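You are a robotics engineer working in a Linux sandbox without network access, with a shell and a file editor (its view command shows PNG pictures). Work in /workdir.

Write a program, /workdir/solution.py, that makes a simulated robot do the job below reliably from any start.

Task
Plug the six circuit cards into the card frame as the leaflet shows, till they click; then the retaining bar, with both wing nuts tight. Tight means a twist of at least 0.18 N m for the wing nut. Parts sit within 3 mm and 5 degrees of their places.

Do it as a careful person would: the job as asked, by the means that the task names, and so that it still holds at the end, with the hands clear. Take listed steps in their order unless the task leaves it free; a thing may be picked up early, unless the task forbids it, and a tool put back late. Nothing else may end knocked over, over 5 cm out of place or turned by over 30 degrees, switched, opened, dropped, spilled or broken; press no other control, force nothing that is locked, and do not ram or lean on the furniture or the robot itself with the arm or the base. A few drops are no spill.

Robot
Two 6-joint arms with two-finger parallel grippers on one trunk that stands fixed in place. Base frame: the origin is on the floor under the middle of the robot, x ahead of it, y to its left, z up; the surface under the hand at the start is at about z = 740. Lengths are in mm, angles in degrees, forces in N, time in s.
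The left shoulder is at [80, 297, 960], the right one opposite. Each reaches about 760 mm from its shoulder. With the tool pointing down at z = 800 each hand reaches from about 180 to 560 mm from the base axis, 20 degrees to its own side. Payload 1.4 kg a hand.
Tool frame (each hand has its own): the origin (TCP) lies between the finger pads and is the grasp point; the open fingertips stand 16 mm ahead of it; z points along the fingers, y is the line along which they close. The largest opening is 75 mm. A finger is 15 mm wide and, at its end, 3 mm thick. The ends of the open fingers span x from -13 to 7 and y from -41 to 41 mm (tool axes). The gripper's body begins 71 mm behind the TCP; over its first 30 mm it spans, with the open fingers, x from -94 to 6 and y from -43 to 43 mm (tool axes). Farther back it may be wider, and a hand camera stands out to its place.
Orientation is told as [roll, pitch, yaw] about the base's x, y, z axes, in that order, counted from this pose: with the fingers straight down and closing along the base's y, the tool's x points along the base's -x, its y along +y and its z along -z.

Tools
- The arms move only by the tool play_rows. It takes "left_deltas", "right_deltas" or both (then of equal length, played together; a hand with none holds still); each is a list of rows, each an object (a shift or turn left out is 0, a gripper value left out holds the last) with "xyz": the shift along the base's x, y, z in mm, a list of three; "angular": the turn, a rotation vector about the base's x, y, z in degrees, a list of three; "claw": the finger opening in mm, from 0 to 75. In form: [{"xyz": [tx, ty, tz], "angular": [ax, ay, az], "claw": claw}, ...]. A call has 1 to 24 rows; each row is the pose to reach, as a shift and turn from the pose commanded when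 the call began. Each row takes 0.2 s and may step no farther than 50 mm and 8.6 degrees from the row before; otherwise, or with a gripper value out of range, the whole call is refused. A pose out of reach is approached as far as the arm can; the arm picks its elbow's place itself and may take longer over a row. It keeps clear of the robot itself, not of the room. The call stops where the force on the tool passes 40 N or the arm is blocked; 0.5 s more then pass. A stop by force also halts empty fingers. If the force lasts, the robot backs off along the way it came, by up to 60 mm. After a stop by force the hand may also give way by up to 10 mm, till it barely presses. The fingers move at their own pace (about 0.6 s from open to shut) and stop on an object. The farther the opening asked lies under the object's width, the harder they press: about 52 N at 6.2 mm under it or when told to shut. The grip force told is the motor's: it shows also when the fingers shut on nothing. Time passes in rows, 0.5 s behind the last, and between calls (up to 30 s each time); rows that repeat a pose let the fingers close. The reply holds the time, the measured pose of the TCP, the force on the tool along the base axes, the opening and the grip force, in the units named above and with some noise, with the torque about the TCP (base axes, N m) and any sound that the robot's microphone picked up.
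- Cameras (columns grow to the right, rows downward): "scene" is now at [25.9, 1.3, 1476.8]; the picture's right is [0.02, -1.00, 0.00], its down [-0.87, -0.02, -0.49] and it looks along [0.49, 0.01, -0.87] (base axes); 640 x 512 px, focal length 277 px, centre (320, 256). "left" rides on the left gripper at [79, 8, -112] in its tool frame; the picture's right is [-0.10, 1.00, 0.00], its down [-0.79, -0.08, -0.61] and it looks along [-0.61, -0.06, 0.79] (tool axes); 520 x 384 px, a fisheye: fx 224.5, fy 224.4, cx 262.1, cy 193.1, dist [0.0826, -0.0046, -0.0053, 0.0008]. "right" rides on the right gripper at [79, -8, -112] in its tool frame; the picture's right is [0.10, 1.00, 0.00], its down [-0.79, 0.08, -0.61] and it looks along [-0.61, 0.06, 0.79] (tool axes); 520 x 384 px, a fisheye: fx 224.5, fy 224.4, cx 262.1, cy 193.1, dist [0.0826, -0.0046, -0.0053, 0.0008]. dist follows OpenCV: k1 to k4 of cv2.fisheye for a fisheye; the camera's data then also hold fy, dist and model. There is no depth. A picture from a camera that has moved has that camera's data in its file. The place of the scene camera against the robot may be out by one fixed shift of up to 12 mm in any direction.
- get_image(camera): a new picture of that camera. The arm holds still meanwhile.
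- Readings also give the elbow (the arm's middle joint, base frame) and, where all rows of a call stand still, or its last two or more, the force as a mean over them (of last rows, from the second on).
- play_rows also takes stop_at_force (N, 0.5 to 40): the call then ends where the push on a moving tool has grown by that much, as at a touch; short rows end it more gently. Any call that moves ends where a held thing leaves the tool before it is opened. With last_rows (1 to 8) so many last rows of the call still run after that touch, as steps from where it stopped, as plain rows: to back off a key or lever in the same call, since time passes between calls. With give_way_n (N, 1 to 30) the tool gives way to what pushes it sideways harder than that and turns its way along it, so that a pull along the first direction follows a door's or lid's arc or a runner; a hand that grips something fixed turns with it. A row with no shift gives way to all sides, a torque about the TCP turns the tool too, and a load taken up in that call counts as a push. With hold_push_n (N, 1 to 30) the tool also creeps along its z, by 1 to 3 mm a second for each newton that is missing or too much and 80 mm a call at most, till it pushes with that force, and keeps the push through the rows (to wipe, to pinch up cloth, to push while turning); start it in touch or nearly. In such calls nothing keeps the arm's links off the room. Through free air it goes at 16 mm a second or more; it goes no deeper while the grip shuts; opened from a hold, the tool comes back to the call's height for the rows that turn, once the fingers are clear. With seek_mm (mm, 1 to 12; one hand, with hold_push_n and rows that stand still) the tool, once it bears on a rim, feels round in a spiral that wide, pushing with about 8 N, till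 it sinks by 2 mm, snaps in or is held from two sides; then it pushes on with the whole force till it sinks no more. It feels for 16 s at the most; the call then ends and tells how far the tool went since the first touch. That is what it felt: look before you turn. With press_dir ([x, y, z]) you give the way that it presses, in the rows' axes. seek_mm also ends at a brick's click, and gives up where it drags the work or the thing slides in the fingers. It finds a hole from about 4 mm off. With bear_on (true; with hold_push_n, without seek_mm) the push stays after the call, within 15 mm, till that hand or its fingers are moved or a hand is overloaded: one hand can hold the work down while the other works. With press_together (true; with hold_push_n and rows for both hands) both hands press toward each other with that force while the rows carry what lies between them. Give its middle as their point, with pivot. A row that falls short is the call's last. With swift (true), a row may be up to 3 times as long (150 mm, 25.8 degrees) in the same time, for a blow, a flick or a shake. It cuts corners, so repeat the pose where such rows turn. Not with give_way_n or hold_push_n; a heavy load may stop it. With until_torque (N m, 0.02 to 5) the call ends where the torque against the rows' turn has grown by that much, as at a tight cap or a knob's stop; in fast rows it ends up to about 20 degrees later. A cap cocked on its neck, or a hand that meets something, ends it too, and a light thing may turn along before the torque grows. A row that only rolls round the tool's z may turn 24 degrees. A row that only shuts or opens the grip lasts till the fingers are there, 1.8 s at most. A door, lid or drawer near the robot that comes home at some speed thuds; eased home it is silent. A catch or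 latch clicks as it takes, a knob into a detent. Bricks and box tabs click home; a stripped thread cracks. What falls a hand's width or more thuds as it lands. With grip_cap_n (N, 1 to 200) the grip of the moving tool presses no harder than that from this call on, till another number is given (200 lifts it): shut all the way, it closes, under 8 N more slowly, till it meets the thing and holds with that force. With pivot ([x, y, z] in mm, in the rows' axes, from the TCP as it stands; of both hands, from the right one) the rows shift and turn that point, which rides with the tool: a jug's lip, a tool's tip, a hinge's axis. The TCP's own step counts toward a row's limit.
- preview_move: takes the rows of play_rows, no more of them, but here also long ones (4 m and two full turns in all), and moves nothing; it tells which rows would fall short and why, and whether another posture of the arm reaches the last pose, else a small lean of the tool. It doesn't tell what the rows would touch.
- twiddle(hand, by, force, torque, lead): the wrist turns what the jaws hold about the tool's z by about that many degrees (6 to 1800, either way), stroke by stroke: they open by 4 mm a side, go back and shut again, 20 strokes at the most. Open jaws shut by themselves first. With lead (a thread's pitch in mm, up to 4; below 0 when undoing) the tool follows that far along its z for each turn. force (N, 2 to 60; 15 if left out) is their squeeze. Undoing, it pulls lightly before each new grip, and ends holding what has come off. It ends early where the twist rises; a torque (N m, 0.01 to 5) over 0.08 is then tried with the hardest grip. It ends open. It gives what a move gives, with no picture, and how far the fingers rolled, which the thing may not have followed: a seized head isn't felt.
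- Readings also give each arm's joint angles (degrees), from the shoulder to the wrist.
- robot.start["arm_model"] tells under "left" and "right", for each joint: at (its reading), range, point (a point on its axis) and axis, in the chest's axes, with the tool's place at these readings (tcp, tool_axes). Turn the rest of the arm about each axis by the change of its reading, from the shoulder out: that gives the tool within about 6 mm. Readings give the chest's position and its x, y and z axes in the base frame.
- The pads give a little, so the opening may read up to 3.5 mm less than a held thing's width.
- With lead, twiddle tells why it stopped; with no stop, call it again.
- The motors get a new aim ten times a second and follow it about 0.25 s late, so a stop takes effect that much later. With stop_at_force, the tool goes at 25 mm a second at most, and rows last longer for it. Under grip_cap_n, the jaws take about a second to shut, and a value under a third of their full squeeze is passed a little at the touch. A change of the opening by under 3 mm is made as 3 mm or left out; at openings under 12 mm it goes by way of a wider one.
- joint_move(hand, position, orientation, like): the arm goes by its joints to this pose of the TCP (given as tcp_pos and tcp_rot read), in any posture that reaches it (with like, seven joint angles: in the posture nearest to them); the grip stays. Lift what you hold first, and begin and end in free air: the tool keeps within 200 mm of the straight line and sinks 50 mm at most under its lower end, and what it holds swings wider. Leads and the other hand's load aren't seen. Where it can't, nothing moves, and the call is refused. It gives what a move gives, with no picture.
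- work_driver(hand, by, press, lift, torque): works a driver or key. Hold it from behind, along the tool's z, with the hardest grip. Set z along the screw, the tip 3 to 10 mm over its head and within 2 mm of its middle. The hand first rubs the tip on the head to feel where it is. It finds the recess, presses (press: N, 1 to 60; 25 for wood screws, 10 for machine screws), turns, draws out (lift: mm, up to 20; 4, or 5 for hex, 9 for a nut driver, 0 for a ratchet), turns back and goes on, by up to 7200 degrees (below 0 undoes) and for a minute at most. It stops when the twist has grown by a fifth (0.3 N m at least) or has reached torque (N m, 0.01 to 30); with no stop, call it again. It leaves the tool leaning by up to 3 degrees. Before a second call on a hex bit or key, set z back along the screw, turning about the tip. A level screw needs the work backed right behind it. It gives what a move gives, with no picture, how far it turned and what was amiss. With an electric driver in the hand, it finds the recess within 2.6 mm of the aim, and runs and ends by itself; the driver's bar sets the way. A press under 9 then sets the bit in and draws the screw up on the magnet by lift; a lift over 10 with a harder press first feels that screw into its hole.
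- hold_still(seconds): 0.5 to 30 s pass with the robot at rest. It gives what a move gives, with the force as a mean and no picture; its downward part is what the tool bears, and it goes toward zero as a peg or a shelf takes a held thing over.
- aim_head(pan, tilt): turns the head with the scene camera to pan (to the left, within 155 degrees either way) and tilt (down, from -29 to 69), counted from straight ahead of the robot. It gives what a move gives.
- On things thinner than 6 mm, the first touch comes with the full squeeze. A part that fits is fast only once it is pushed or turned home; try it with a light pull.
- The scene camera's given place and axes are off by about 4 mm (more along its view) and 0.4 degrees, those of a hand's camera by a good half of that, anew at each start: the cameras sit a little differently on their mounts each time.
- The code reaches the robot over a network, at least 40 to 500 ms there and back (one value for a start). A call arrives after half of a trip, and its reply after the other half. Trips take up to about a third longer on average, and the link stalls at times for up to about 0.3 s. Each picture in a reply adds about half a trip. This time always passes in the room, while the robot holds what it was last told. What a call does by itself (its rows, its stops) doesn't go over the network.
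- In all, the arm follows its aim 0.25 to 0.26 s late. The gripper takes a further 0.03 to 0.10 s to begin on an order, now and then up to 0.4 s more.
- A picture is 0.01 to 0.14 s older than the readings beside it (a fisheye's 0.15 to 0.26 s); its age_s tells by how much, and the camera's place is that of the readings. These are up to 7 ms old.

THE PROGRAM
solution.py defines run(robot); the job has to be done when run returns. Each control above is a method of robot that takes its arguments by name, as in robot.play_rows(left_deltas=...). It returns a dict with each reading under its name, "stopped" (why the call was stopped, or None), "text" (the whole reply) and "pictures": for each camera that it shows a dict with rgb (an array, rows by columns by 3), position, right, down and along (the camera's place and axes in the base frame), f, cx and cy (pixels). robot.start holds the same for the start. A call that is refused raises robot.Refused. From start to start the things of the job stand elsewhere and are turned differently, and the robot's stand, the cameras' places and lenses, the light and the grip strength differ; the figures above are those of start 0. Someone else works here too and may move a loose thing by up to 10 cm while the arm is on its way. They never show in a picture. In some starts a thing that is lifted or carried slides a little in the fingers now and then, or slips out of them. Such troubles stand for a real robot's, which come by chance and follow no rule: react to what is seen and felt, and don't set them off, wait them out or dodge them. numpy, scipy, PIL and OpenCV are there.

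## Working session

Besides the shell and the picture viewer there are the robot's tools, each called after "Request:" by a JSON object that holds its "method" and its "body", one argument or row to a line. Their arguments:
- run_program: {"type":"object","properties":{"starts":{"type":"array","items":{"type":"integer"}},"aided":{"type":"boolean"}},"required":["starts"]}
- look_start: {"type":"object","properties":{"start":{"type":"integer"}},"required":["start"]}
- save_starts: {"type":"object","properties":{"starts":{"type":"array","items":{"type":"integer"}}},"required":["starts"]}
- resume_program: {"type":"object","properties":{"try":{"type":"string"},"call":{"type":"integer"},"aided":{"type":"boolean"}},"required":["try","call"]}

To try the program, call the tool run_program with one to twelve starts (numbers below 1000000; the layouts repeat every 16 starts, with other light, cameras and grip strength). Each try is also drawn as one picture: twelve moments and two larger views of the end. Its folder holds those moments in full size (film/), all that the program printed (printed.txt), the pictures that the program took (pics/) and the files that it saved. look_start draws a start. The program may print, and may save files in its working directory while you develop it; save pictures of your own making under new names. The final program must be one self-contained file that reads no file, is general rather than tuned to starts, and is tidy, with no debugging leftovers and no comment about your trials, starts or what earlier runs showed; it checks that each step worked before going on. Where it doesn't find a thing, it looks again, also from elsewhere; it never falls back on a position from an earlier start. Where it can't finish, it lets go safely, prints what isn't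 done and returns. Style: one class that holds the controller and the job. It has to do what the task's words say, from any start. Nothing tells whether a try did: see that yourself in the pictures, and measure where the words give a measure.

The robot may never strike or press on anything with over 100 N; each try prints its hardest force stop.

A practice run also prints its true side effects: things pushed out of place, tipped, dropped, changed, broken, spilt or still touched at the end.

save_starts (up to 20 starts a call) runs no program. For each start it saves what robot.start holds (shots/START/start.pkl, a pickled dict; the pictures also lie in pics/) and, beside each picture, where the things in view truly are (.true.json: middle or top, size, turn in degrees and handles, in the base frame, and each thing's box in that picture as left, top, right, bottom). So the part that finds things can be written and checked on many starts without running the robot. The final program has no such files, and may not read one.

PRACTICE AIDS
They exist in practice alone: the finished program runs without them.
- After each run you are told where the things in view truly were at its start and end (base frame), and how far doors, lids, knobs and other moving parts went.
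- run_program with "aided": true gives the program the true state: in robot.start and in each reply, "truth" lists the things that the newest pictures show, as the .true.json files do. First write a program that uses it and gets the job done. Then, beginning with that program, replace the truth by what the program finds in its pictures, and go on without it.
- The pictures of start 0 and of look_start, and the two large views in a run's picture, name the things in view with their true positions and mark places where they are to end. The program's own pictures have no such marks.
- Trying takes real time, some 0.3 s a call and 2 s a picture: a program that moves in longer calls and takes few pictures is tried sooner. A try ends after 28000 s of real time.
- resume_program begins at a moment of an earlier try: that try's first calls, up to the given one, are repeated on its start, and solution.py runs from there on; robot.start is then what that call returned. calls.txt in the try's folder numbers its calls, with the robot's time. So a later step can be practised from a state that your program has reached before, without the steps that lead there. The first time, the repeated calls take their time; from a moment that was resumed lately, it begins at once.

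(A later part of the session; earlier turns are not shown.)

```bash
cd /workdir; cat src/10_geom.py src/15_kin.py src/20_vision.py
```

```text
# ------------------------------------------------------------------ poses

def rot_x(deg):
    c, s = np.cos(np.radians(deg)), np.sin(np.radians(deg))
    return np.array([[1, 0, 0], [0, c, -s], [0, s, c]])


def rot_y(deg):
    c, s = np.cos(np.radians(deg)), np.sin(np.radians(deg))
    return np.array([[c, 0, s], [0, 1, 0], [-s, 0, c]])


def rot_z(deg):
    c, s = np.cos(np.radians(deg)), np.sin(np.radians(deg))
    return np.array([[c, -s, 0], [s, c, 0], [0, 0, 1]])


def rot_vec(degrees):
    return cv2.Rodrigues(np.radians(np.asarray(degrees, float)))[0]


def vec_of(rotation):
    return Rotation.from_matrix(rotation).as_rotvec(degrees=True)


def pose(place=(0, 0, 0), rotation=np.eye(3)):
    result = np.eye(4)
    result[:3, :3], result[:3, 3] = rotation, place
    return result


def flat(x, y, z, yaw=0.0):
    return pose((x, y, z), rot_z(yaw))


def inv(a):
    return pose(-a[:3, :3].T @ a[:3, 3], a[:3, :3].T)


def carry(a, points):
    return np.asarray(points, float) @ a[:3, :3].T + a[:3, 3]


def nudge(step):
    """The pose for a shift (mm) and a rotation vector (degrees)."""
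    return pose(step[:3], rot_vec(step[3:]))


def step_of(a):
    return np.r_[a[:3, 3], vec_of(a[:3, :3])]


def yaw_of(a):
    return np.degrees(np.arctan2(a[1, 0] - a[0, 1], a[0, 0] + a[1, 1]))


def wrap(deg, period=360.0):
    return (deg + period / 2) % period - period / 2


def unit(v):
    return v / np.maximum(norm(v, axis=-1, keepdims=True), 1e-9)


# ------------------------------------------------------------------ the arms

def arm_pose(hand, joints):
    """The tool's pose for the six joint angles."""
    s = SIDE[hand]
    base, shoulder, elbow, pitch, swing, roll = joints
    turn = rot_z(-s * base)
    place = np.array([60.0, 300.0 * s, 960.0]) + turn @ (20, 0, 0)
    for joint, link in ((rot_y(shoulder), (0, 0, 264)), (rot_y(elbow - 90), (245, 0, 60)),
                        (rot_y(pitch - 90), (0, 0, -74)),
                        (rot_x(s * (swing - 90)) @ rot_z(s * roll), WRIST)):
        turn = turn @ joint
        place = place + turn @ link
    return pose(place, turn @ DOWN)


def arm_joints(hand, tool):
    """The joint angles for a tool pose, elbow up; beyond reach the arm comes out straight."""
    s = SIDE[hand]
    wrist = carry(tool, WRIST) - (60, 300 * s, 960)
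    bearing = np.degrees(np.arctan2(wrist[1], wrist[0]))
    m = rot_z(-bearing) @ tool[:3, :3] @ DOWN
    lean = np.arctan2(m[0, 2], m[2, 2])
    out = np.hypot(wrist[0], wrist[1]) - 20 + 74 * np.sin(lean)
    up = wrist[2] + 74 * np.cos(lean)
    upper, fore = 264.0, np.hypot(245, 60)
    fold = np.arccos(np.clip((out ** 2 + up ** 2 - upper ** 2 - fore ** 2) / (2 * upper * fore), -1, 1))
    shoulder = np.arctan2(out, up) - np.arctan2(fore * np.sin(fold), upper + fore * np.cos(fold))
    elbow = fold + np.arctan2(60, 245)
    joints = np.degrees([0, shoulder, elbow, lean + np.pi - shoulder - elbow,
                         np.pi / 2 - s * np.arcsin(np.clip(m[1, 2], -1, 1)),
                         s * np.arctan2(m[1, 0], m[1, 1])])
    joints[0] = -s * bearing
    return joints


def room_left(hand, tool):
    """Degrees to the nearest joint limit, or their worth to the trunk; below zero is out of reach."""
    joints = arm_joints(hand, tool)
    x, y, z = carry(tool, HAND_CORNERS).T
    trunk = np.minimum(np.max([x - 175, z - 880, np.abs(y) - 443], 0), np.hypot(x - 54, np.abs(y) - 300) - 84)
    return min((joints - JOINT_LOW).min(), (JOINT_HIGH - joints).min(), trunk.min() / 2)


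def arm_jacobian(hand, joints):
    """Shift (mm) and turn (degrees) of the tool, in base axes, per degree of each joint."""
    here = arm_pose(hand, joints)
    moved = [arm_pose(hand, joints + 0.01 * axis) for axis in np.eye(6)]
    return np.array([np.r_[m[:3, 3] - here[:3, 3], vec_of(m[:3, :3] @ here[:3, :3].T)]
                     for m in moved]).T / 0.01


def aim(place, yaw, lean=0.0):
    """A tool pose: fingers down, leaning forward by `lean`, then turned to `yaw`."""
    return pose(place, rot_z(yaw) @ rot_y(-lean) @ DOWN)



def weight_torques(hand, joints):
    """Roughly what the arm's own weight asks of each joint, in N m."""
    def energy(angles):
        elbow = rot_y(angles[1]) @ (0, 0, 264)
        wrist = elbow + rot_y(angles[1] + angles[2] - 90) @ (245, 0, 60)
        gripper = carry(arm_pose(hand, angles), (-35, 0, -110))
        return 9.81e-3 * (1.2 * elbow[2] + 0.95 * wrist[2] + 0.95 * gripper[2])

    here = energy(joints)
    return np.array([here - energy(joints + 0.01 * axis) for axis in np.eye(6)]) / np.radians(0.01)


def yielding(hand, joints, force):
    """How far the joints' aims must lead for the tool to exert a force (N, base axes)."""
    lever = np.degrees(arm_jacobian(hand, joints)[:3]) / 1000
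    return np.degrees(lever.T @ force / JOINT_STIFFNESS)


def spread_about(axes, spread):
    """The covariance of a pose that is this unsure (mm, degrees) along and about some axes in it."""
    turn = axes[:3, :3]
    lever = np.block([[turn, np.radians(np.cross(axes[:3, 3], turn.T)).T], [np.zeros((3, 3)), turn]])
    return lever @ np.diag(np.square(spread)) @ lever.T


def shifted(a, shift):
    return pose(a[:3, 3] + shift, a[:3, :3])


def raised(a, height):
    return shifted(a, (0, 0, height))


def turned(a, degrees, pivot):
    """A pose turned by a rotation vector about a point."""
    return pose(pivot) @ pose(rotation=rot_vec(degrees)) @ pose(-np.asarray(pivot)) @ a


def between(a, b, share):
    turn = rot_vec(share * vec_of(b[:3, :3] @ a[:3, :3].T))
    return pose(a[:3, 3] + share * (b[:3, 3] - a[:3, 3]), turn @ a[:3, :3])


def gap(a, b):
    """Distance and angle between two poses."""
    return norm(b[:3, 3] - a[:3, 3]), norm(vec_of(b[:3, :3] @ a[:3, :3].T))


def parking(hand):
    """A pose out of the other arm's way and out of the head camera's view of the bench."""
    return aim((200, 480 * SIDE[hand], 1000), 40 * SIDE[hand])


def bearing_of(hand, place):
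    return np.degrees(np.arctan2(place[1] - 300 * SIDE[hand], place[0] - 60))


def range_of(hand, place):
    return np.hypot(place[..., 0] - 60, place[..., 1] - 300 * SIDE[hand])


# ------------------------------------------------------------------ solid models

def loft(bottom, top, colour, smooth=False):
    """The convex solid between two polygons; a smooth one shows only its outline."""
    bottom, top = np.asarray(bottom, float), np.asarray(top, float)
    middle = np.vstack([bottom, top]).mean(0)
    n = len(bottom)

    def plane(corners):
        normal = np.linalg.svd(corners - corners.mean(0))[2][2]
        normal = normal * np.sign(normal @ (corners.mean(0) - middle))
        return np.r_[normal, normal @ corners.mean(0)]

    planes = [plane(np.array([bottom[i], bottom[(i + 1) % n], top[(i + 1) % n], top[i]]))
              for i in range(n)] + [plane(bottom), plane(top)]
    edges = []
    for i in range(n):
        j = (i + 1) % n
        edges += [(bottom[i], bottom[j], i, n, False), (top[i], top[j], i, n + 1, False),
                  (bottom[j], top[j], i, j, smooth)]
    return Bag(corners=np.vstack([bottom, top]), planes=np.array(planes), edges=edges,
               colour=colour)


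def prism(outline, z0, z1, colour, smooth=False):
    return loft([(*p, z0) for p in outline], [(*p, z1) for p in outline], colour, smooth)


def box(xs, ys, zs, colour):
    return prism([(xs[i], ys[j]) for i, j in ((0, 0), (1, 0), (1, 1), (0, 1))], *zs, colour)


def ring(x, y, z, radius, sides=14, turn=0.0):
    angles = np.radians(turn + 360.0 * np.arange(sides) / sides)
    return [(x + radius * np.cos(a), y + radius * np.sin(a), z) for a in angles]


def rod(x, y, zs, radius, colour, top_radius=None):
    return loft(ring(x, y, zs[0], radius), ring(x, y, zs[1], top_radius or radius), colour, True)


def blind(solid):
    """The same solid as a mere backdrop or occluder: its own edges are not fitted."""
    return Bag(**{**vars(solid), 'edges': []})


def placed(solids, where):
    """The solids, carried to a pose."""
    result = []
    for solid in solids:
        normals = solid.planes[:, :3] @ where[:3, :3].T
        result.append(Bag(
            corners=carry(where, solid.corners), colour=solid.colour,
            planes=np.c_[normals, solid.planes[:, 3] + normals @ where[:3, 3]],
            edges=[(carry(where, a), carry(where, b), *rest) for a, b, *rest in solid.edges]))
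    return result


def model_of(solids, spacing=3.0, shy=0):
    """Solids with points strung along their edges; points within `shy` pixels of an occluder go unused."""
    points, tangents, sides, outline = [], [], [], []
    for solid in solids:
        for a, b, one, other, outline_only in solid.edges:
            count = max(1, int(round(norm(b - a) / spacing)))
            points += [a + (b - a) * (k + 0.5) / count for k in range(count)]
            tangents += [unit(b - a)] * count
            sides += [solid.planes[[one, other], :3]] * count
            outline += [outline_only] * count
    centres = np.array([(s.corners.min(0) + s.corners.max(0)) / 2 for s in solids])
    return Bag(solids=solids, points=np.array(points), tangents=np.array(tangents),
               sides=np.array(sides), outline=np.array(outline), centres=centres, shy=shy,
               own=np.array([bool(solid.edges) for solid in solids]),
               radii=np.array([norm(s.corners - c, axis=1).max()
                               for s, c in zip(solids, centres)]))


def cast(model, eye, rays):
    """Distance, solid and face normal of the first thing that each unit ray meets."""
    distance = np.full(len(rays), np.inf)
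    which = np.full(len(rays), -1)
    normal = np.zeros((len(rays), 3))
    offsets = model.centres - eye
    near = (offsets ** 2).sum(1) - np.maximum(rays @ offsets.T, 0) ** 2 < model.radii ** 2
    for index in np.flatnonzero(near.any(0)):
        planes = model.solids[index].planes
        rows = np.flatnonzero(near[:, index])
        slope = rays[rows] @ planes[:, :3].T
        slope[np.abs(slope) < 1e-9] = 1e-9
        reach = (planes[:, 3] - planes[:, :3] @ eye) / slope
        entries = np.where(slope < 0, reach, -np.inf)
        enter = entries.max(1)
        hit = ((enter < np.where(slope > 0, reach, np.inf).min(1)) & (enter > 0)
               & (enter < distance[rows]))
        distance[rows[hit]], which[rows[hit]] = enter[hit], index
        normal[rows[hit]] = planes[entries[hit].argmax(1), :3]
    return distance, which, normal


def paint(model, eye, rays):
    """The colour expected along each ray, how far it may be trusted, and the solid seen."""
    _, which, normal = cast(model, eye, rays)
    table = np.array([COLOURS[s.colour] for s in model.solids] + [COLOURS['unknown']], float)
    shade = np.where(which < 0, 1.0, 0.62 + 0.38 * np.clip(normal[:, 2], 0, 1))
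    return table[which, :3] * shade[:, None], table[which, 3] * shade, which


# ------------------------------------------------------------------ pictures

def view_of(picture):
    """A picture with its lens and its camera's pose as read."""
    axes = np.c_[picture['right'], picture['down'], picture['along']]
    image = np.asarray(picture['rgb'], np.float32)
    image = image * np.float32(230 / max(np.percentile(image.max(2), 90), 120))
    view = Bag(raw=image, image=image, focal=np.array([picture['f'], picture.get('fy', picture['f'])]),
               centre=np.array([picture['cx'], picture['cy']]) - 0.5, dist=picture.get('dist'),
               pose=pose(picture['position'], Rotation.from_matrix(axes).as_matrix()),
               free=np.zeros(image.shape[:2], np.float32))
    view.free[3:-3, 3:-3] = 1
    if view.dist is not None:
        rows, columns = np.indices(image.shape[:2])
        view.free[np.hypot(columns - view.centre[0], rows - view.centre[1]) > 252] = 0
    return view


def bend(view, angle):
    return angle * np.polyval([*view.dist[::-1], 1.0], angle ** 2)


def project(view, points):
    """Pixels of points given in the camera's frame."""
    if view.dist is None:
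        return points[..., :2] / np.maximum(points[..., 2:], 1e-3) * view.focal + view.centre
    aside = np.maximum(norm(points[..., :2], axis=-1, keepdims=True), 1e-9)
    radius = bend(view, np.minimum(np.arctan2(aside, points[..., 2:]), 1.5))
    return points[..., :2] / aside * radius * view.focal + view.centre


def rays_of(view, pixels):
    """Unit rays through pixels, in the camera's frame."""
    plane = (np.asarray(pixels, float) - view.centre) / view.focal
    if view.dist is None:
        return unit(np.concatenate([plane, np.ones_like(plane[..., :1])], -1))
    angles = np.linspace(0, 1.5, 300)
    angle = np.interp(norm(plane, axis=-1, keepdims=True), bend(view, angles), angles)
    return np.concatenate([unit(plane) * np.sin(angle), np.cos(angle)], -1)


def sample(image, pixels, mode=cv2.INTER_LINEAR):
    """Image values at an (n, m, 2) array of pixels."""
    return cv2.remap(image, np.ascontiguousarray(pixels, np.float32), None, mode)


def visible_edges(view, model, seen):
    """Edge points that show when the model has the pose `seen` in the camera's frame."""
    eye = inv(seen)[:3, 3]
    facing = np.einsum('nkd,nd->nk', model.sides, eye - model.points) > 0
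    index = np.flatnonzero(np.where(model.outline, facing[:, 0] != facing[:, 1], facing.any(1)))
    pixels = project(view, carry(seen, model.points[index]))
    index = index[sample(view.free, pixels[None])[0] > 0.99] if len(index) else index
    offsets = model.points[index] - eye
    index = index[cast(model, eye, unit(offsets))[0] > norm(offsets, axis=1) - 0.35]
    points = model.points[index]
    pixels = project(view, carry(seen, points))
    along = project(view, carry(seen, points + 0.1 * model.tangents[index])) - pixels
    scale = view.focal[0] / norm(points - eye, axis=1)
    keep = norm(along, axis=1) > 0.025 * scale
    normals = unit(np.c_[-along[:, 1], along[:, 0]])
    for aside in (-model.shy, model.shy) if model.shy else ():
        distance, which, _ = cast(model, eye, rays_of(view, pixels + aside * normals) @ seen[:3, :3])
        keep &= model.own[which] | (distance > norm(points - eye, axis=1) - 6)
    return index[keep], pixels[keep], normals[keep]


def edge_evidence(view, model, seen, span):
    """For each visible edge point, how much the picture looks like that edge along its normal."""
    index, pixels, normals = visible_edges(view, model, seen)
    if len(index) < 4:
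        return None
    back = inv(seen)
    (lo, lo_doubt, _), (hi, hi_doubt, _) = (
        paint(model, back[:3, 3], rays_of(view, pixels + s * normals) @ back[:3, :3].T)
        for s in (-0.9, 0.9))
    contrast = hi - lo
    strength = norm(contrast, axis=1)
    doubt = np.maximum(lo_doubt, hi_doubt)
    signed = strength > doubt
    offsets = np.arange(-span - 1, span + 1.01, 0.5)
    grid = pixels[:, None] + offsets[:, None] * normals[:, None]
    along = np.c_[normals[:, 1], -normals[:, 0]][:, None]
    profile = sum(sample(view.image, grid + s * along, cv2.INTER_CUBIC) for s in (-0.8, 0, 0.8)) / 3
    slope = profile[:, 2:] - profile[:, :-2]
    response = np.where(signed[:, None], np.einsum('nkc,nc->nk', slope, unit(contrast)),
                        norm(slope, axis=2))
    response = np.maximum(response, 0) * (sample(view.free, grid)[:, 1:-1] > 0.99)
    left, mid, right = response[:, :-2], response[:, 1:-1], response[:, 2:]
    peak = (mid > left) & (mid >= right)
    place = offsets[2:-2] + 0.25 * (left - right) / np.minimum(left - 2 * mid + right, -1e-6)
    score = np.where(peak, mid ** 2 / (mid ** 2 + 22.0 ** 2), 0)
    best = np.argsort(-score, axis=1)[:, :5]
    light = profile[:, 2 * span - 1:2 * span + 6].max((1, 2))
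    weight = np.where(signed, np.clip(strength / 70, 0.3, 1), 0.5) * np.clip(light / 110, 0.2, 1) ** 2
    keep = (strength > 8) | (doubt > 60)
    return Bag(index=index[keep], points=model.points[index[keep]], pixels=pixels[keep],
               normals=normals[keep], weight=weight[keep],
               place=np.take_along_axis(np.clip(place, -span, span), best, 1)[keep],
               score=np.take_along_axis(score, best, 1)[keep])


def edge_terms(view, evidence, seen, blur):
    """Jacobian, residuals and weights of the edge points for a small move in the model's frame."""
    def offset(shift):
        pixels = project(view, carry(seen, evidence.points + shift))
        return ((pixels - evidence.pixels) * evidence.normals).sum(1)

    now = offset(0.0)
    gradient = np.stack([(offset(0.05 * axis) - now) / 0.05 for axis in np.eye(3)], 1)
    jacobian = np.c_[gradient, np.radians(np.cross(evidence.points, gradient))]
    miss = evidence.place - now[:, None]
    belief = evidence.score * np.exp(-0.5 * (miss / blur) ** 2)
    total = belief.sum(1) + 1e-9
    support = total / (total + 0.15)
    return jacobian, (belief * miss).sum(1) / total, evidence.weight * support


def fit_edges(views, model, start, spread, spans=(10, 5, 3), prior=None):
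    """Refine a model's pose in one or more views.

    `views` pairs each view with the pose that leads from the frame of `start` to its
    camera. `spread` tells how far (mm, degrees, in the model's frame) the pose may lie
    from `prior`. The result's quality is the share of edge points found where they belong.
    """
    prior = start if prior is None else prior
    spread = np.asarray(spread, float)
    stiffness = np.diag(spread ** -2.0) if spread.ndim == 1 else np.linalg.inv(spread)
    found = Bag(pose=start, quality=0.0, count=0, spread=np.linalg.inv(stiffness))
    for span in spans:
        evidence = [(view, to_camera, edge_evidence(view, model, to_camera @ found.pose, span))
                    for view, to_camera in views]
        evidence = [e for e in evidence if e[2] is not None and len(e[2].index) > 3]
        if not evidence:
            return Bag(**{**vars(found), 'quality': 0.0})
        for blur in np.geomspace(0.55 * span, max(0.2 * span, 0.7), 6):
            terms = [edge_terms(view, e, to_camera @ found.pose, blur)
                     for view, to_camera, e in evidence]
            jacobian, miss, weight = (np.concatenate(part) for part in zip(*terms))
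            weighted = jacobian.T * weight / max(blur, 1.0) ** 2
            normal = weighted @ jacobian + stiffness
            pull = weighted @ miss - stiffness @ step_of(inv(prior) @ found.pose)
            found.pose = found.pose @ nudge(np.linalg.solve(normal, pull))
        found.quality = weight.sum() / sum(e.weight.sum() for _, _, e in evidence)
        found.count, found.spread = len(weight), np.linalg.inv(normal)
    return found


def plan_view(view, camera, middle, half, pitch):
    """The picture laid out on a level plane round `middle`: colours, validity and plane points."""
    ticks = np.arange(-round(half / pitch), round(half / pitch) + 1) * pitch
    points = np.stack(np.broadcast_arrays(ticks[:, None], ticks[None, :], 0.0), -1) + middle
    pixels = project(view, carry(inv(camera), points))
    coarse = pitch * view.focal[0] / norm(camera[:3, 3] - middle)
    image = cv2.GaussianBlur(view.image, (0, 0), max(0.45 * coarse, 0.3))
    return sample(image, pixels), (sample(view.free, pixels) > 0.99).astype(np.float32), points


def opponent(colours):
    """Brightness and two stressed colour differences, which shading alters little."""
    r, g, b = np.moveaxis(np.log(colours + 12.0), -1, 0)
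    return np.stack([(r + g + b) / 3, 2.5 * (r - g), 1.5 * (g - b)], -1).astype(np.float32)


def match(view, camera, model, guess, height, size, reach, turns, pitch):
    """Correlate the model's looks with the picture over level shifts and turns about the vertical.

    `size` is the template's radius on the plane `height` above the guess. Returns
    (score, pose) for each turn, best first.
    """
    middle = guess[:3, 3] + (0, 0, height)
    image, valid, points = plan_view(view, camera, middle, size + reach, pitch)
    image = opponent(image) * valid[..., None]
    rim = round((size + reach) / pitch) - round(size / pitch)
    inner = points[rim:len(points) - rim, rim:len(points) - rim]
    results = []

    def slide(big, small):
        return cv2.matchTemplate(big, np.ascontiguousarray(small, np.float32), cv2.TM_CCORR)

    for turn in turns:
        trial = pose(guess[:3, 3], rot_z(turn) @ guess[:3, :3])
        eye = carry(inv(trial), camera[:3, 3])
        colour, doubt, which = paint(model, eye, unit(carry(inv(trial), inner.reshape(-1, 3)) - eye))
        mask = ((which >= 0) * np.minimum(1, (45 / doubt) ** 2)).reshape(inner.shape[:2])
        looks = opponent(cv2.GaussianBlur(colour.reshape(inner.shape), (0, 0), 0.6))
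        count = np.maximum(slide(valid, mask), 1e-3)
        cross, image_power = slide(image, looks * mask[..., None]), slide((image ** 2).sum(2), mask)
        looks_power = slide(valid, (looks ** 2).sum(2) * mask)
        for c in range(3):
            image_sum = slide(np.ascontiguousarray(image[..., c]), mask)
            looks_sum = slide(valid, looks[..., c] * mask)
            cross -= image_sum * looks_sum / count
            image_power -= image_sum ** 2 / count
            looks_power -= looks_sum ** 2 / count
        share = count / max(mask.sum(), 1e-3)
        score = cross / np.sqrt(np.maximum(image_power * looks_power, 1e-3 * count ** 2))
        score *= np.clip(share / 0.7, 0, 1) ** 0.5
        i, j = np.unravel_index(score.argmax(), score.shape)
        results.append((float(score[i, j]), pose(((i - rim) * pitch, (j - rim) * pitch, 0)) @ trial))
    return sorted(results, key=lambda result: -result[0])


def colours_at(view, model, seen, points):
    """The colours of those points of a model that show in the picture."""
    points = np.asarray(points, float)
    eye = inv(seen)[:3, 3]
    pixels = project(view, carry(seen, points))[None]
    shows = ((cast(model, eye, unit(points - eye))[0] > norm(points - eye, axis=1) - 0.6)
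             & (sample(view.free, pixels)[0] > 0.99))
    return sample(view.image, pixels)[0][shows]
```

```bash
cd /workdir; cat src/25_search.py src/30_models.py src/35_room.py
```

```text
def edge_maps(image, free):
    """How much each pixel looks like a short edge, for eight directions of the edge's normal."""
    down, across = np.gradient(np.log(cv2.GaussianBlur(image, (0, 0), 0.8) + 15), axis=(0, 1))
    maps, straight = [], 0
    for angle in np.arange(24) * np.pi / 24:
        c, s = np.cos(angle), np.sin(angle)
        slope = norm(c * across + s * down, axis=2) - 0.7 * norm(c * down - s * across, axis=2)
        slope = np.maximum(slope, 0).astype(np.float32)
        maps.append(slope ** 2 / (slope ** 2 + 0.06 ** 2))
        end = np.round((-13 * s, 13 * c)).astype(int)
        line = cv2.line(np.zeros((27, 27), np.uint8), 13 - end, 13 + end, 1)
        straight = np.maximum(straight, cv2.morphologyEx(maps[-1], cv2.MORPH_OPEN, line))
    return np.maximum(np.array(maps[::3]) - 0.8 * cv2.dilate(straight, np.ones((2, 2))), 0) * free


def directions(normals):
    return np.round(np.arctan2(normals[:, 1], normals[:, 0]) * 8 / np.pi).astype(int) % 8


def silhouette(view, model, seen):
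    """Pixels and normals of the edges that part a model from what lies behind it."""
    _, pixels, normals = visible_edges(view, model, seen)
    inside = [cast(model, inv(seen)[:3, 3], rays_of(view, pixels + side * normals) @ seen[:3, :3])[1] >= 0
              for side in (-0.8, 0.8)]
    return pixels[inside[0] != inside[1]], normals[inside[0] != inside[1]]


def likely_places(view, camera, model, rests, middle, half):
    """Places on a level plane where a small thing's outline shows, as (score, point), best first."""
    colours, valid, points = plan_view(view, camera, middle, half, 1.0)
    maps = [cv2.GaussianBlur(m, (0, 0), 0.8) for m in edge_maps(colours, cv2.erode(valid, np.ones((5, 5))))]
    above = Bag(focal=np.array([1e3, 1e3]), centre=np.array([24.0, 24.0]), dist=None,
                free=np.ones((49, 49), np.float32))
    from_above = pose((0, 0, 1e3), np.array([[0, 1, 0], [1, 0, 0], [0, 0, -1]]))
    score = 0
    for rest in rests:
        pixels, normals = silhouette(above, model, from_above @ rest)
        kernels = np.zeros((8, 49, 49), np.float32)
        np.add.at(kernels, (directions(normals), *np.round(pixels.T[::-1]).astype(int)), 1 / len(pixels))
        score = np.maximum(score, sum(cv2.filter2D(m, -1, k) for m, k in zip(maps, kernels)))
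    peaks = (score == cv2.dilate(score, np.ones((31, 31)))) & (score > 0.05)
    return sorted(zip(score[peaks].tolist(), points[peaks]), key=lambda place: -place[0])


def outline_scores(view, maps, model, camera, where, shifts):
    """How well the picture shows a model's outline, for each of some small shifts of it."""
    pixels, normals = silhouette(view, model, inv(camera) @ where)
    middle = carry(where, model.points.mean(0))
    moves = project(view, carry(inv(camera), middle + shifts)) - project(view, carry(inv(camera), middle))
    columns, rows = np.round(pixels + moves[:, None]).astype(int).T
    found = maps[directions(normals)[:, None], rows.clip(0, maps.shape[1] - 1), columns.clip(0, maps.shape[2] - 1)]
    return found.sum(0) / (len(pixels) + 12)


def best_rest(views, model, rests, spot):
    """Which of some resting poses near a spot the pictures show: its score and its fit."""
    maps = [edge_maps(view.image, view.free) for view, _ in views]
    shifts = np.array(list(product(range(-14, 15), range(-14, 15), [0])), float)
    trials = []
    for rest in rests:
        scores = [outline_scores(view, m, model, camera, shifted(rest, spot), shifts).reshape(29, 29)
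                  for (view, camera), m in zip(views, maps)]
        total = np.mean([score + cv2.dilate(score, np.ones((3, 3))) for score in scores], 0) / 2
        trials.append((total.max(), shifted(rest, spot + shifts[total.argmax()])))
    fits = []
    for score, where in sorted(trials, key=lambda trial: -trial[0])[:6]:
        spread = spread_about(inv(where) @ pose(carry(where, model.points.mean(0))), [5, 5, 1, 4, 4, 10])
        fits.append((score, fit_edges([(view, inv(camera)) for view, camera in views], model, where,
                                      spread, (3, 3, 2))))
    return max(fits, key=lambda fit: 2 * fit[0] + fit[1].quality)


# ------------------------------------------------------------------ the things

def finger_solids(hand, opening):
    """Both fingers in the tool's frame."""
    solids = []
    for side in (-1, 1):
        short = (side == 1) == (hand == 'left')
        sections = [(15.1, 5.9, -4.5, 0.0, 2.8), (-14.1, 7.6, -29.3, 0.4, 6.7),
                    (-50.9, 7.4, -52.5, 1.6, 22.3) if short else (-56.8, 7.9, -62.0, 0.8, 24.2),
                    (-68.0, 7.9, -70.0, 1.6, 23.5)]
        rings = [[(x, side * (opening / 2 + y), z)
                  for x, y in ((near, inner), (near, outer), (far, outer), (far, inner))]
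                 for z, near, far, inner, outer in sections]
        solids += [loft(a, b, 'finger') for a, b in zip(rings, rings[1:])]
    return solids


def hide(view, solids, seen, margin=3):
    """Mark what the solids cover in the picture as not to be used."""
    covered = np.zeros(view.free.shape, np.uint8)
    for solid in solids:
        steps = np.linspace(0, 1, 6)[:, None]
        points = np.vstack([a + (b - a) * steps for a, b, *_ in solid.edges])
        outline = cv2.convexHull(np.round(project(view, carry(seen, points))).astype(np.int32))
        cv2.fillConvexPoly(covered, outline, 1)
    view.free[cv2.dilate(covered, np.ones((2 * margin + 1,) * 2, np.uint8)) > 0] = 0


def gripper_body(opening):
    reach = max(opening / 2 + 27, 47)
    return [box((-90, 12), (-reach, reach), (-80, -66), 'finger'),
            box((-90, 8), (-47, 47), (-105, -75), 'finger'),
            box((-80, -5), (-36, 36), (-190, -100), 'finger')]


def frame_solids():
    """The card frame: x runs from slot 1 to slot 6, the red panel faces -y."""
    def level(xs, ys, z):
        return [(xs[i], ys[j], z) for i, j in ((0, 0), (1, 0), (1, 1), (0, 1))]

    solids = [blind(box((-150, 150), (-85, 85), (-1, 0), 'mat')),
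              box((-127.2, 127.2), (-60.6, 60.5), (4, 27.6), 'plate'),
              box((-126.5, 126.5), (-61.4, -60.6), (4.5, 27), 'panel'),
              box((-107.8, 107.8), (-55.9, 55.9), (27.6, 30.7), 'board')]
    for x in SLOTS:
        solids += [box((x - 5, x + 5), (-34, 34), (30.7, 38.7), 'socket'),
                   box((x - 1.44, x + 1.44), (-34.2, 16.6), (38.6, 38.72), 'hole')]
        for s in (-1, 1):
            ys = (34 * s, 43 * s)
            solids += [box((x - 4.87, x + 4.87), ys, (30.7, 69.9), 'guide'),
                       loft(level((x - 4.6, x + 4.6), (39.5 * s, 43 * s), 69.9),
                            level((x - 4.6, x + 4.6), (42.8 * s, 43 * s), 73.2), 'guide')]
            solids += [loft(level((x + 1.2 * t, x + 4.87 * t), ys, 69.9),
                            level((x + 4 * t, x + 4.87 * t), ys, GUIDE_TOP), 'guide') for t in (-1, 1)]
    for x in STUDS:
        solids += [loft(ring(x, 0, 27.6, 6, 6), ring(x, 0, POST_TOP, 6, 6), 'steel'),
                   rod(x, 0, (POST_TOP, STUD_TOP - 2), 2.4, 'steel'),
                   rod(x, 0, (STUD_TOP - 2, STUD_TOP), 2.4, 'steel', 1.4)]
    return solids


def card_solids(colour):
    """A card: its parts face +x, its contact tab lies toward -y."""
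    return [box((-0.8, 0.8), (-38, 38), (CARD_TAB, CARD_SHOULDER), 'card'),
            box((-0.8, 0.8), (-31.7, 15.9), (0, CARD_TAB), 'card'),
            box((-5.8, 5.9), (-25.8, 25.8), (CARD_SHOULDER, CARD_TOP), colour)]


CARD_SLOUCH = pose((-0.2, 0, 0), rot_y(2.0))   # how a card leans in its holder


def studded(colours):
    """The share of a card's face that its blue parts take up; a middling one if little shows."""
    if len(colours) < 60:
        return 0.05
    blueness = np.log((np.array(colours)[:, 2] + 8) / (np.array(colours)[:, 0] + 8))
    return np.mean(blueness > np.percentile(blueness, 25) + 0.6)


def board_solids(mat_ends):
    return [blind(box((-110, mat_ends), (-170, 185), (-1, 0), 'mat')),
            box((-85, 85), (-155, 155), (0, BOARD_TOP), 'wood')]


def card_board_solids():
    return board_solids(110) + [
        box((x + 1.5 * s, x + 9 * s), (y - 33, y + 33), (BOARD_TOP, 25.7), 'strip')
        for x, y in HOLDERS for s in (-1, 1)]


def clamp_board_solids():
    return (board_solids(-10) + [blind(box((50, 130), (-170, 185), (-1, 0), 'table'))]
            + [box((-65, -5.2), (y - 4.8, y + 4.8), (BOARD_TOP, 22), 'strip') for y in (-90, 90)]
            + [rod(40, y, (BOARD_TOP, 18.3), 1.8, 'strip') for y in (-80, 20)])


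def bar_solids():
    half = [(128, 7), (126, 9), (-126, 9), (-128, 7)]
    return ([prism(half + [(x, -y) for x, y in half[::-1]], 0, BAR_THICKNESS, 'steel')]
            + [rod(x, 0, (BAR_THICKNESS - 0.1, BAR_THICKNESS + 0.02), 2.95, 'hole') for x in STUDS])


def nut_solids():
    """A wing nut: z runs along its thread, x along its wings."""
    wing = ((6, 1.6), (15.9, 6.9), (15.5, 17.4), (11.9, 19), (8.7, 18.2), (5.4, 9.6))
    return ([rod(0, 0, (0, 9.3), 6.4, 'steel'), rod(0, 0, (-0.02, 9.32), 2.85, 'hole')]
            + [loft(*([(s * x, y, z) for x, z in wing] for y in (-2, 2)), 'steel') for s in (-1, 1)])


def resting(solids, rotation):
    """The pose in which a turned thing rests on the level plane z = 0, centred over the origin."""
    corners = np.vstack([solid.corners for solid in solids])
    middle = rotation @ (corners.min(0) + corners.max(0)) / 2
    return pose((-middle[0], -middle[1], -(corners @ rotation[2]).min()), rotation)


def nut_rests():
    """The ways in which a nut may lie or stand on the table or a board, or lean on its edge."""
    solids = nut_solids()
    ways = [(tilt, 0, height) for tilt in (90, 115, 0) for height in (0, BOARD_TOP)]
    return [raised(resting(solids, rot_z(yaw) @ rot_x(tilt) @ rot_z(roll)), height)
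            for tilt, roll, height in ways + [(74, -22, 0), (74, 22, 0), (66, 0, 0)]
            for yaw in range(0, 360 if tilt else 180, 15)]


def tilt_of(a):
    return np.degrees(np.arccos(np.clip(a[2, 2], -1, 1)))


def squared(held, axis):
    """A part's pose in the tool's frame once the jaws have centred it and lined up one of its axes."""
    across = held[:3, axis] * np.sign(held[1, axis])
    held = turned(held, np.degrees(np.cross(across, (0, 1, 0))), (0, 0, 10))
    return shifted(held, (0, -held[1, 3], 0))


def lean_for(grip, tilt):
    """The lean of the tool at which a nut held by `grip` comes nearest to a tilt: (miss, lean)."""
    held = squared(inv(grip), 0)
    return min((abs(tilt_of(aim((0, 0, 0), 0, lean) @ held) - tilt), lean) for lean in range(-35, 46, 5))


def pinch(point, yaw, lean, depth):
    """A grip on a point, in its thing's frame, with the fingertips reaching `depth` below it."""
    along = FINGERTIP - (depth - 5.2 * abs(np.sin(np.radians(lean)))) / np.cos(np.radians(lean))
    return aim(point, yaw, lean) @ pose((-0.3, 0, -along))


# ------------------------------------------------------------------ room to move

def block(where, xs, ys, zs):
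    """An obstacle: the way into its own frame, and its half sizes."""
    low, high = np.sort([xs, ys, zs]).T
    return inv(where @ pose((low + high) / 2)), (high - low) / 2


def blocks_of(solids, where):
    return [block(where, *np.c_[s.corners.min(0) - (1, 1, 0), s.corners.max(0) + (1, 1, 0)])
            for s in solids if s.edges and s.colour != 'hole']


def skin(solids, spacing):
    """Points along the edges of solids."""
    return np.vstack([np.linspace(a, b, int(norm(b - a) / spacing) + 2)[:-1]
                      for solid in solids for a, b, *_ in solid.edges])


@lru_cache(maxsize=32)
def gripper_skin(hand, opening):
    reach = max(opening / 2 + 24, 43)
    body = [box((-94, 6), (-reach, reach), (-101, -71), 'finger'),
            box((-80, -8), (-20, 20), (-230, -71), 'finger'),
            box((-62, -26), (-36, 36), (-230, -71), 'finger'),
            box((-70, -18), (-30, 30), (-72, -71), 'finger'),
            box((-10, 75), (-12, 12), (-150, -125), 'finger')]
    camera = placed([box((-16, 16), (-17, 17), (-28, 3), 'finger')],
                    pose((79, 8 * SIDE[hand], -112), rot_y(-37.7)))
    return np.vstack([skin(finger_solids(hand, opening), 5) + (0, 0, 0.9), skin(body + camera, 12)])


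def distance(points, where, blocks):
    """The least distance to any obstacle from points that are carried to a pose."""
    into = np.array([b[0] for b in blocks]) @ where
    halves = np.array([b[1] for b in blocks])
    near = norm(np.maximum(np.abs(into[:, :3, 3]) - halves, 0), axis=1) < norm(points, axis=1).max() + 30
    if not near.any():
        return 30.0
    beyond = np.abs(into[near, :3, :3] @ points.T + into[near, :3, 3:]) - halves[near, :, None]
    deepest = beyond.max(1).min()
    return deepest if deepest < 0 else np.sqrt((np.maximum(beyond, 0) ** 2).sum(1).min())


WRIST_SKIN = skin([box((-35, 98), (-34, 34), (-34, top), 'finger') for top in (34, 100)]
                  + [box((-35, 98), (-12, 12), (-36, 12), 'finger')], 14)


def clearance(hand, points, tool, blocks):
    """The least distance to any obstacle from the wrist and from points that ride with the tool."""
    base, *bends = arm_joints(hand, tool)[:4]
    wrist = pose(carry(tool, WRIST), rot_z(-SIDE[hand] * base) @ rot_y(sum(bends) - 180))
    return min(distance(points, tool, blocks), distance(WRIST_SKIN, wrist, blocks) - 4)



def awkwardness(hand, tool, rise, opening, blocks):
    """A cost for working at a pose and above it, by the room in the joints and round the gripper's body."""
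    room = min(room_left(hand, tool), room_left(hand, raised(tool, rise)))
    if room > 0:
        points = gripper_skin(hand, opening)
        room = min(room, clearance(hand, points[points[:, 2] < -20], tool, blocks) - 2)
    return max(14 - room, 0) / 2 if room > 0 else IMPOSSIBLE
```

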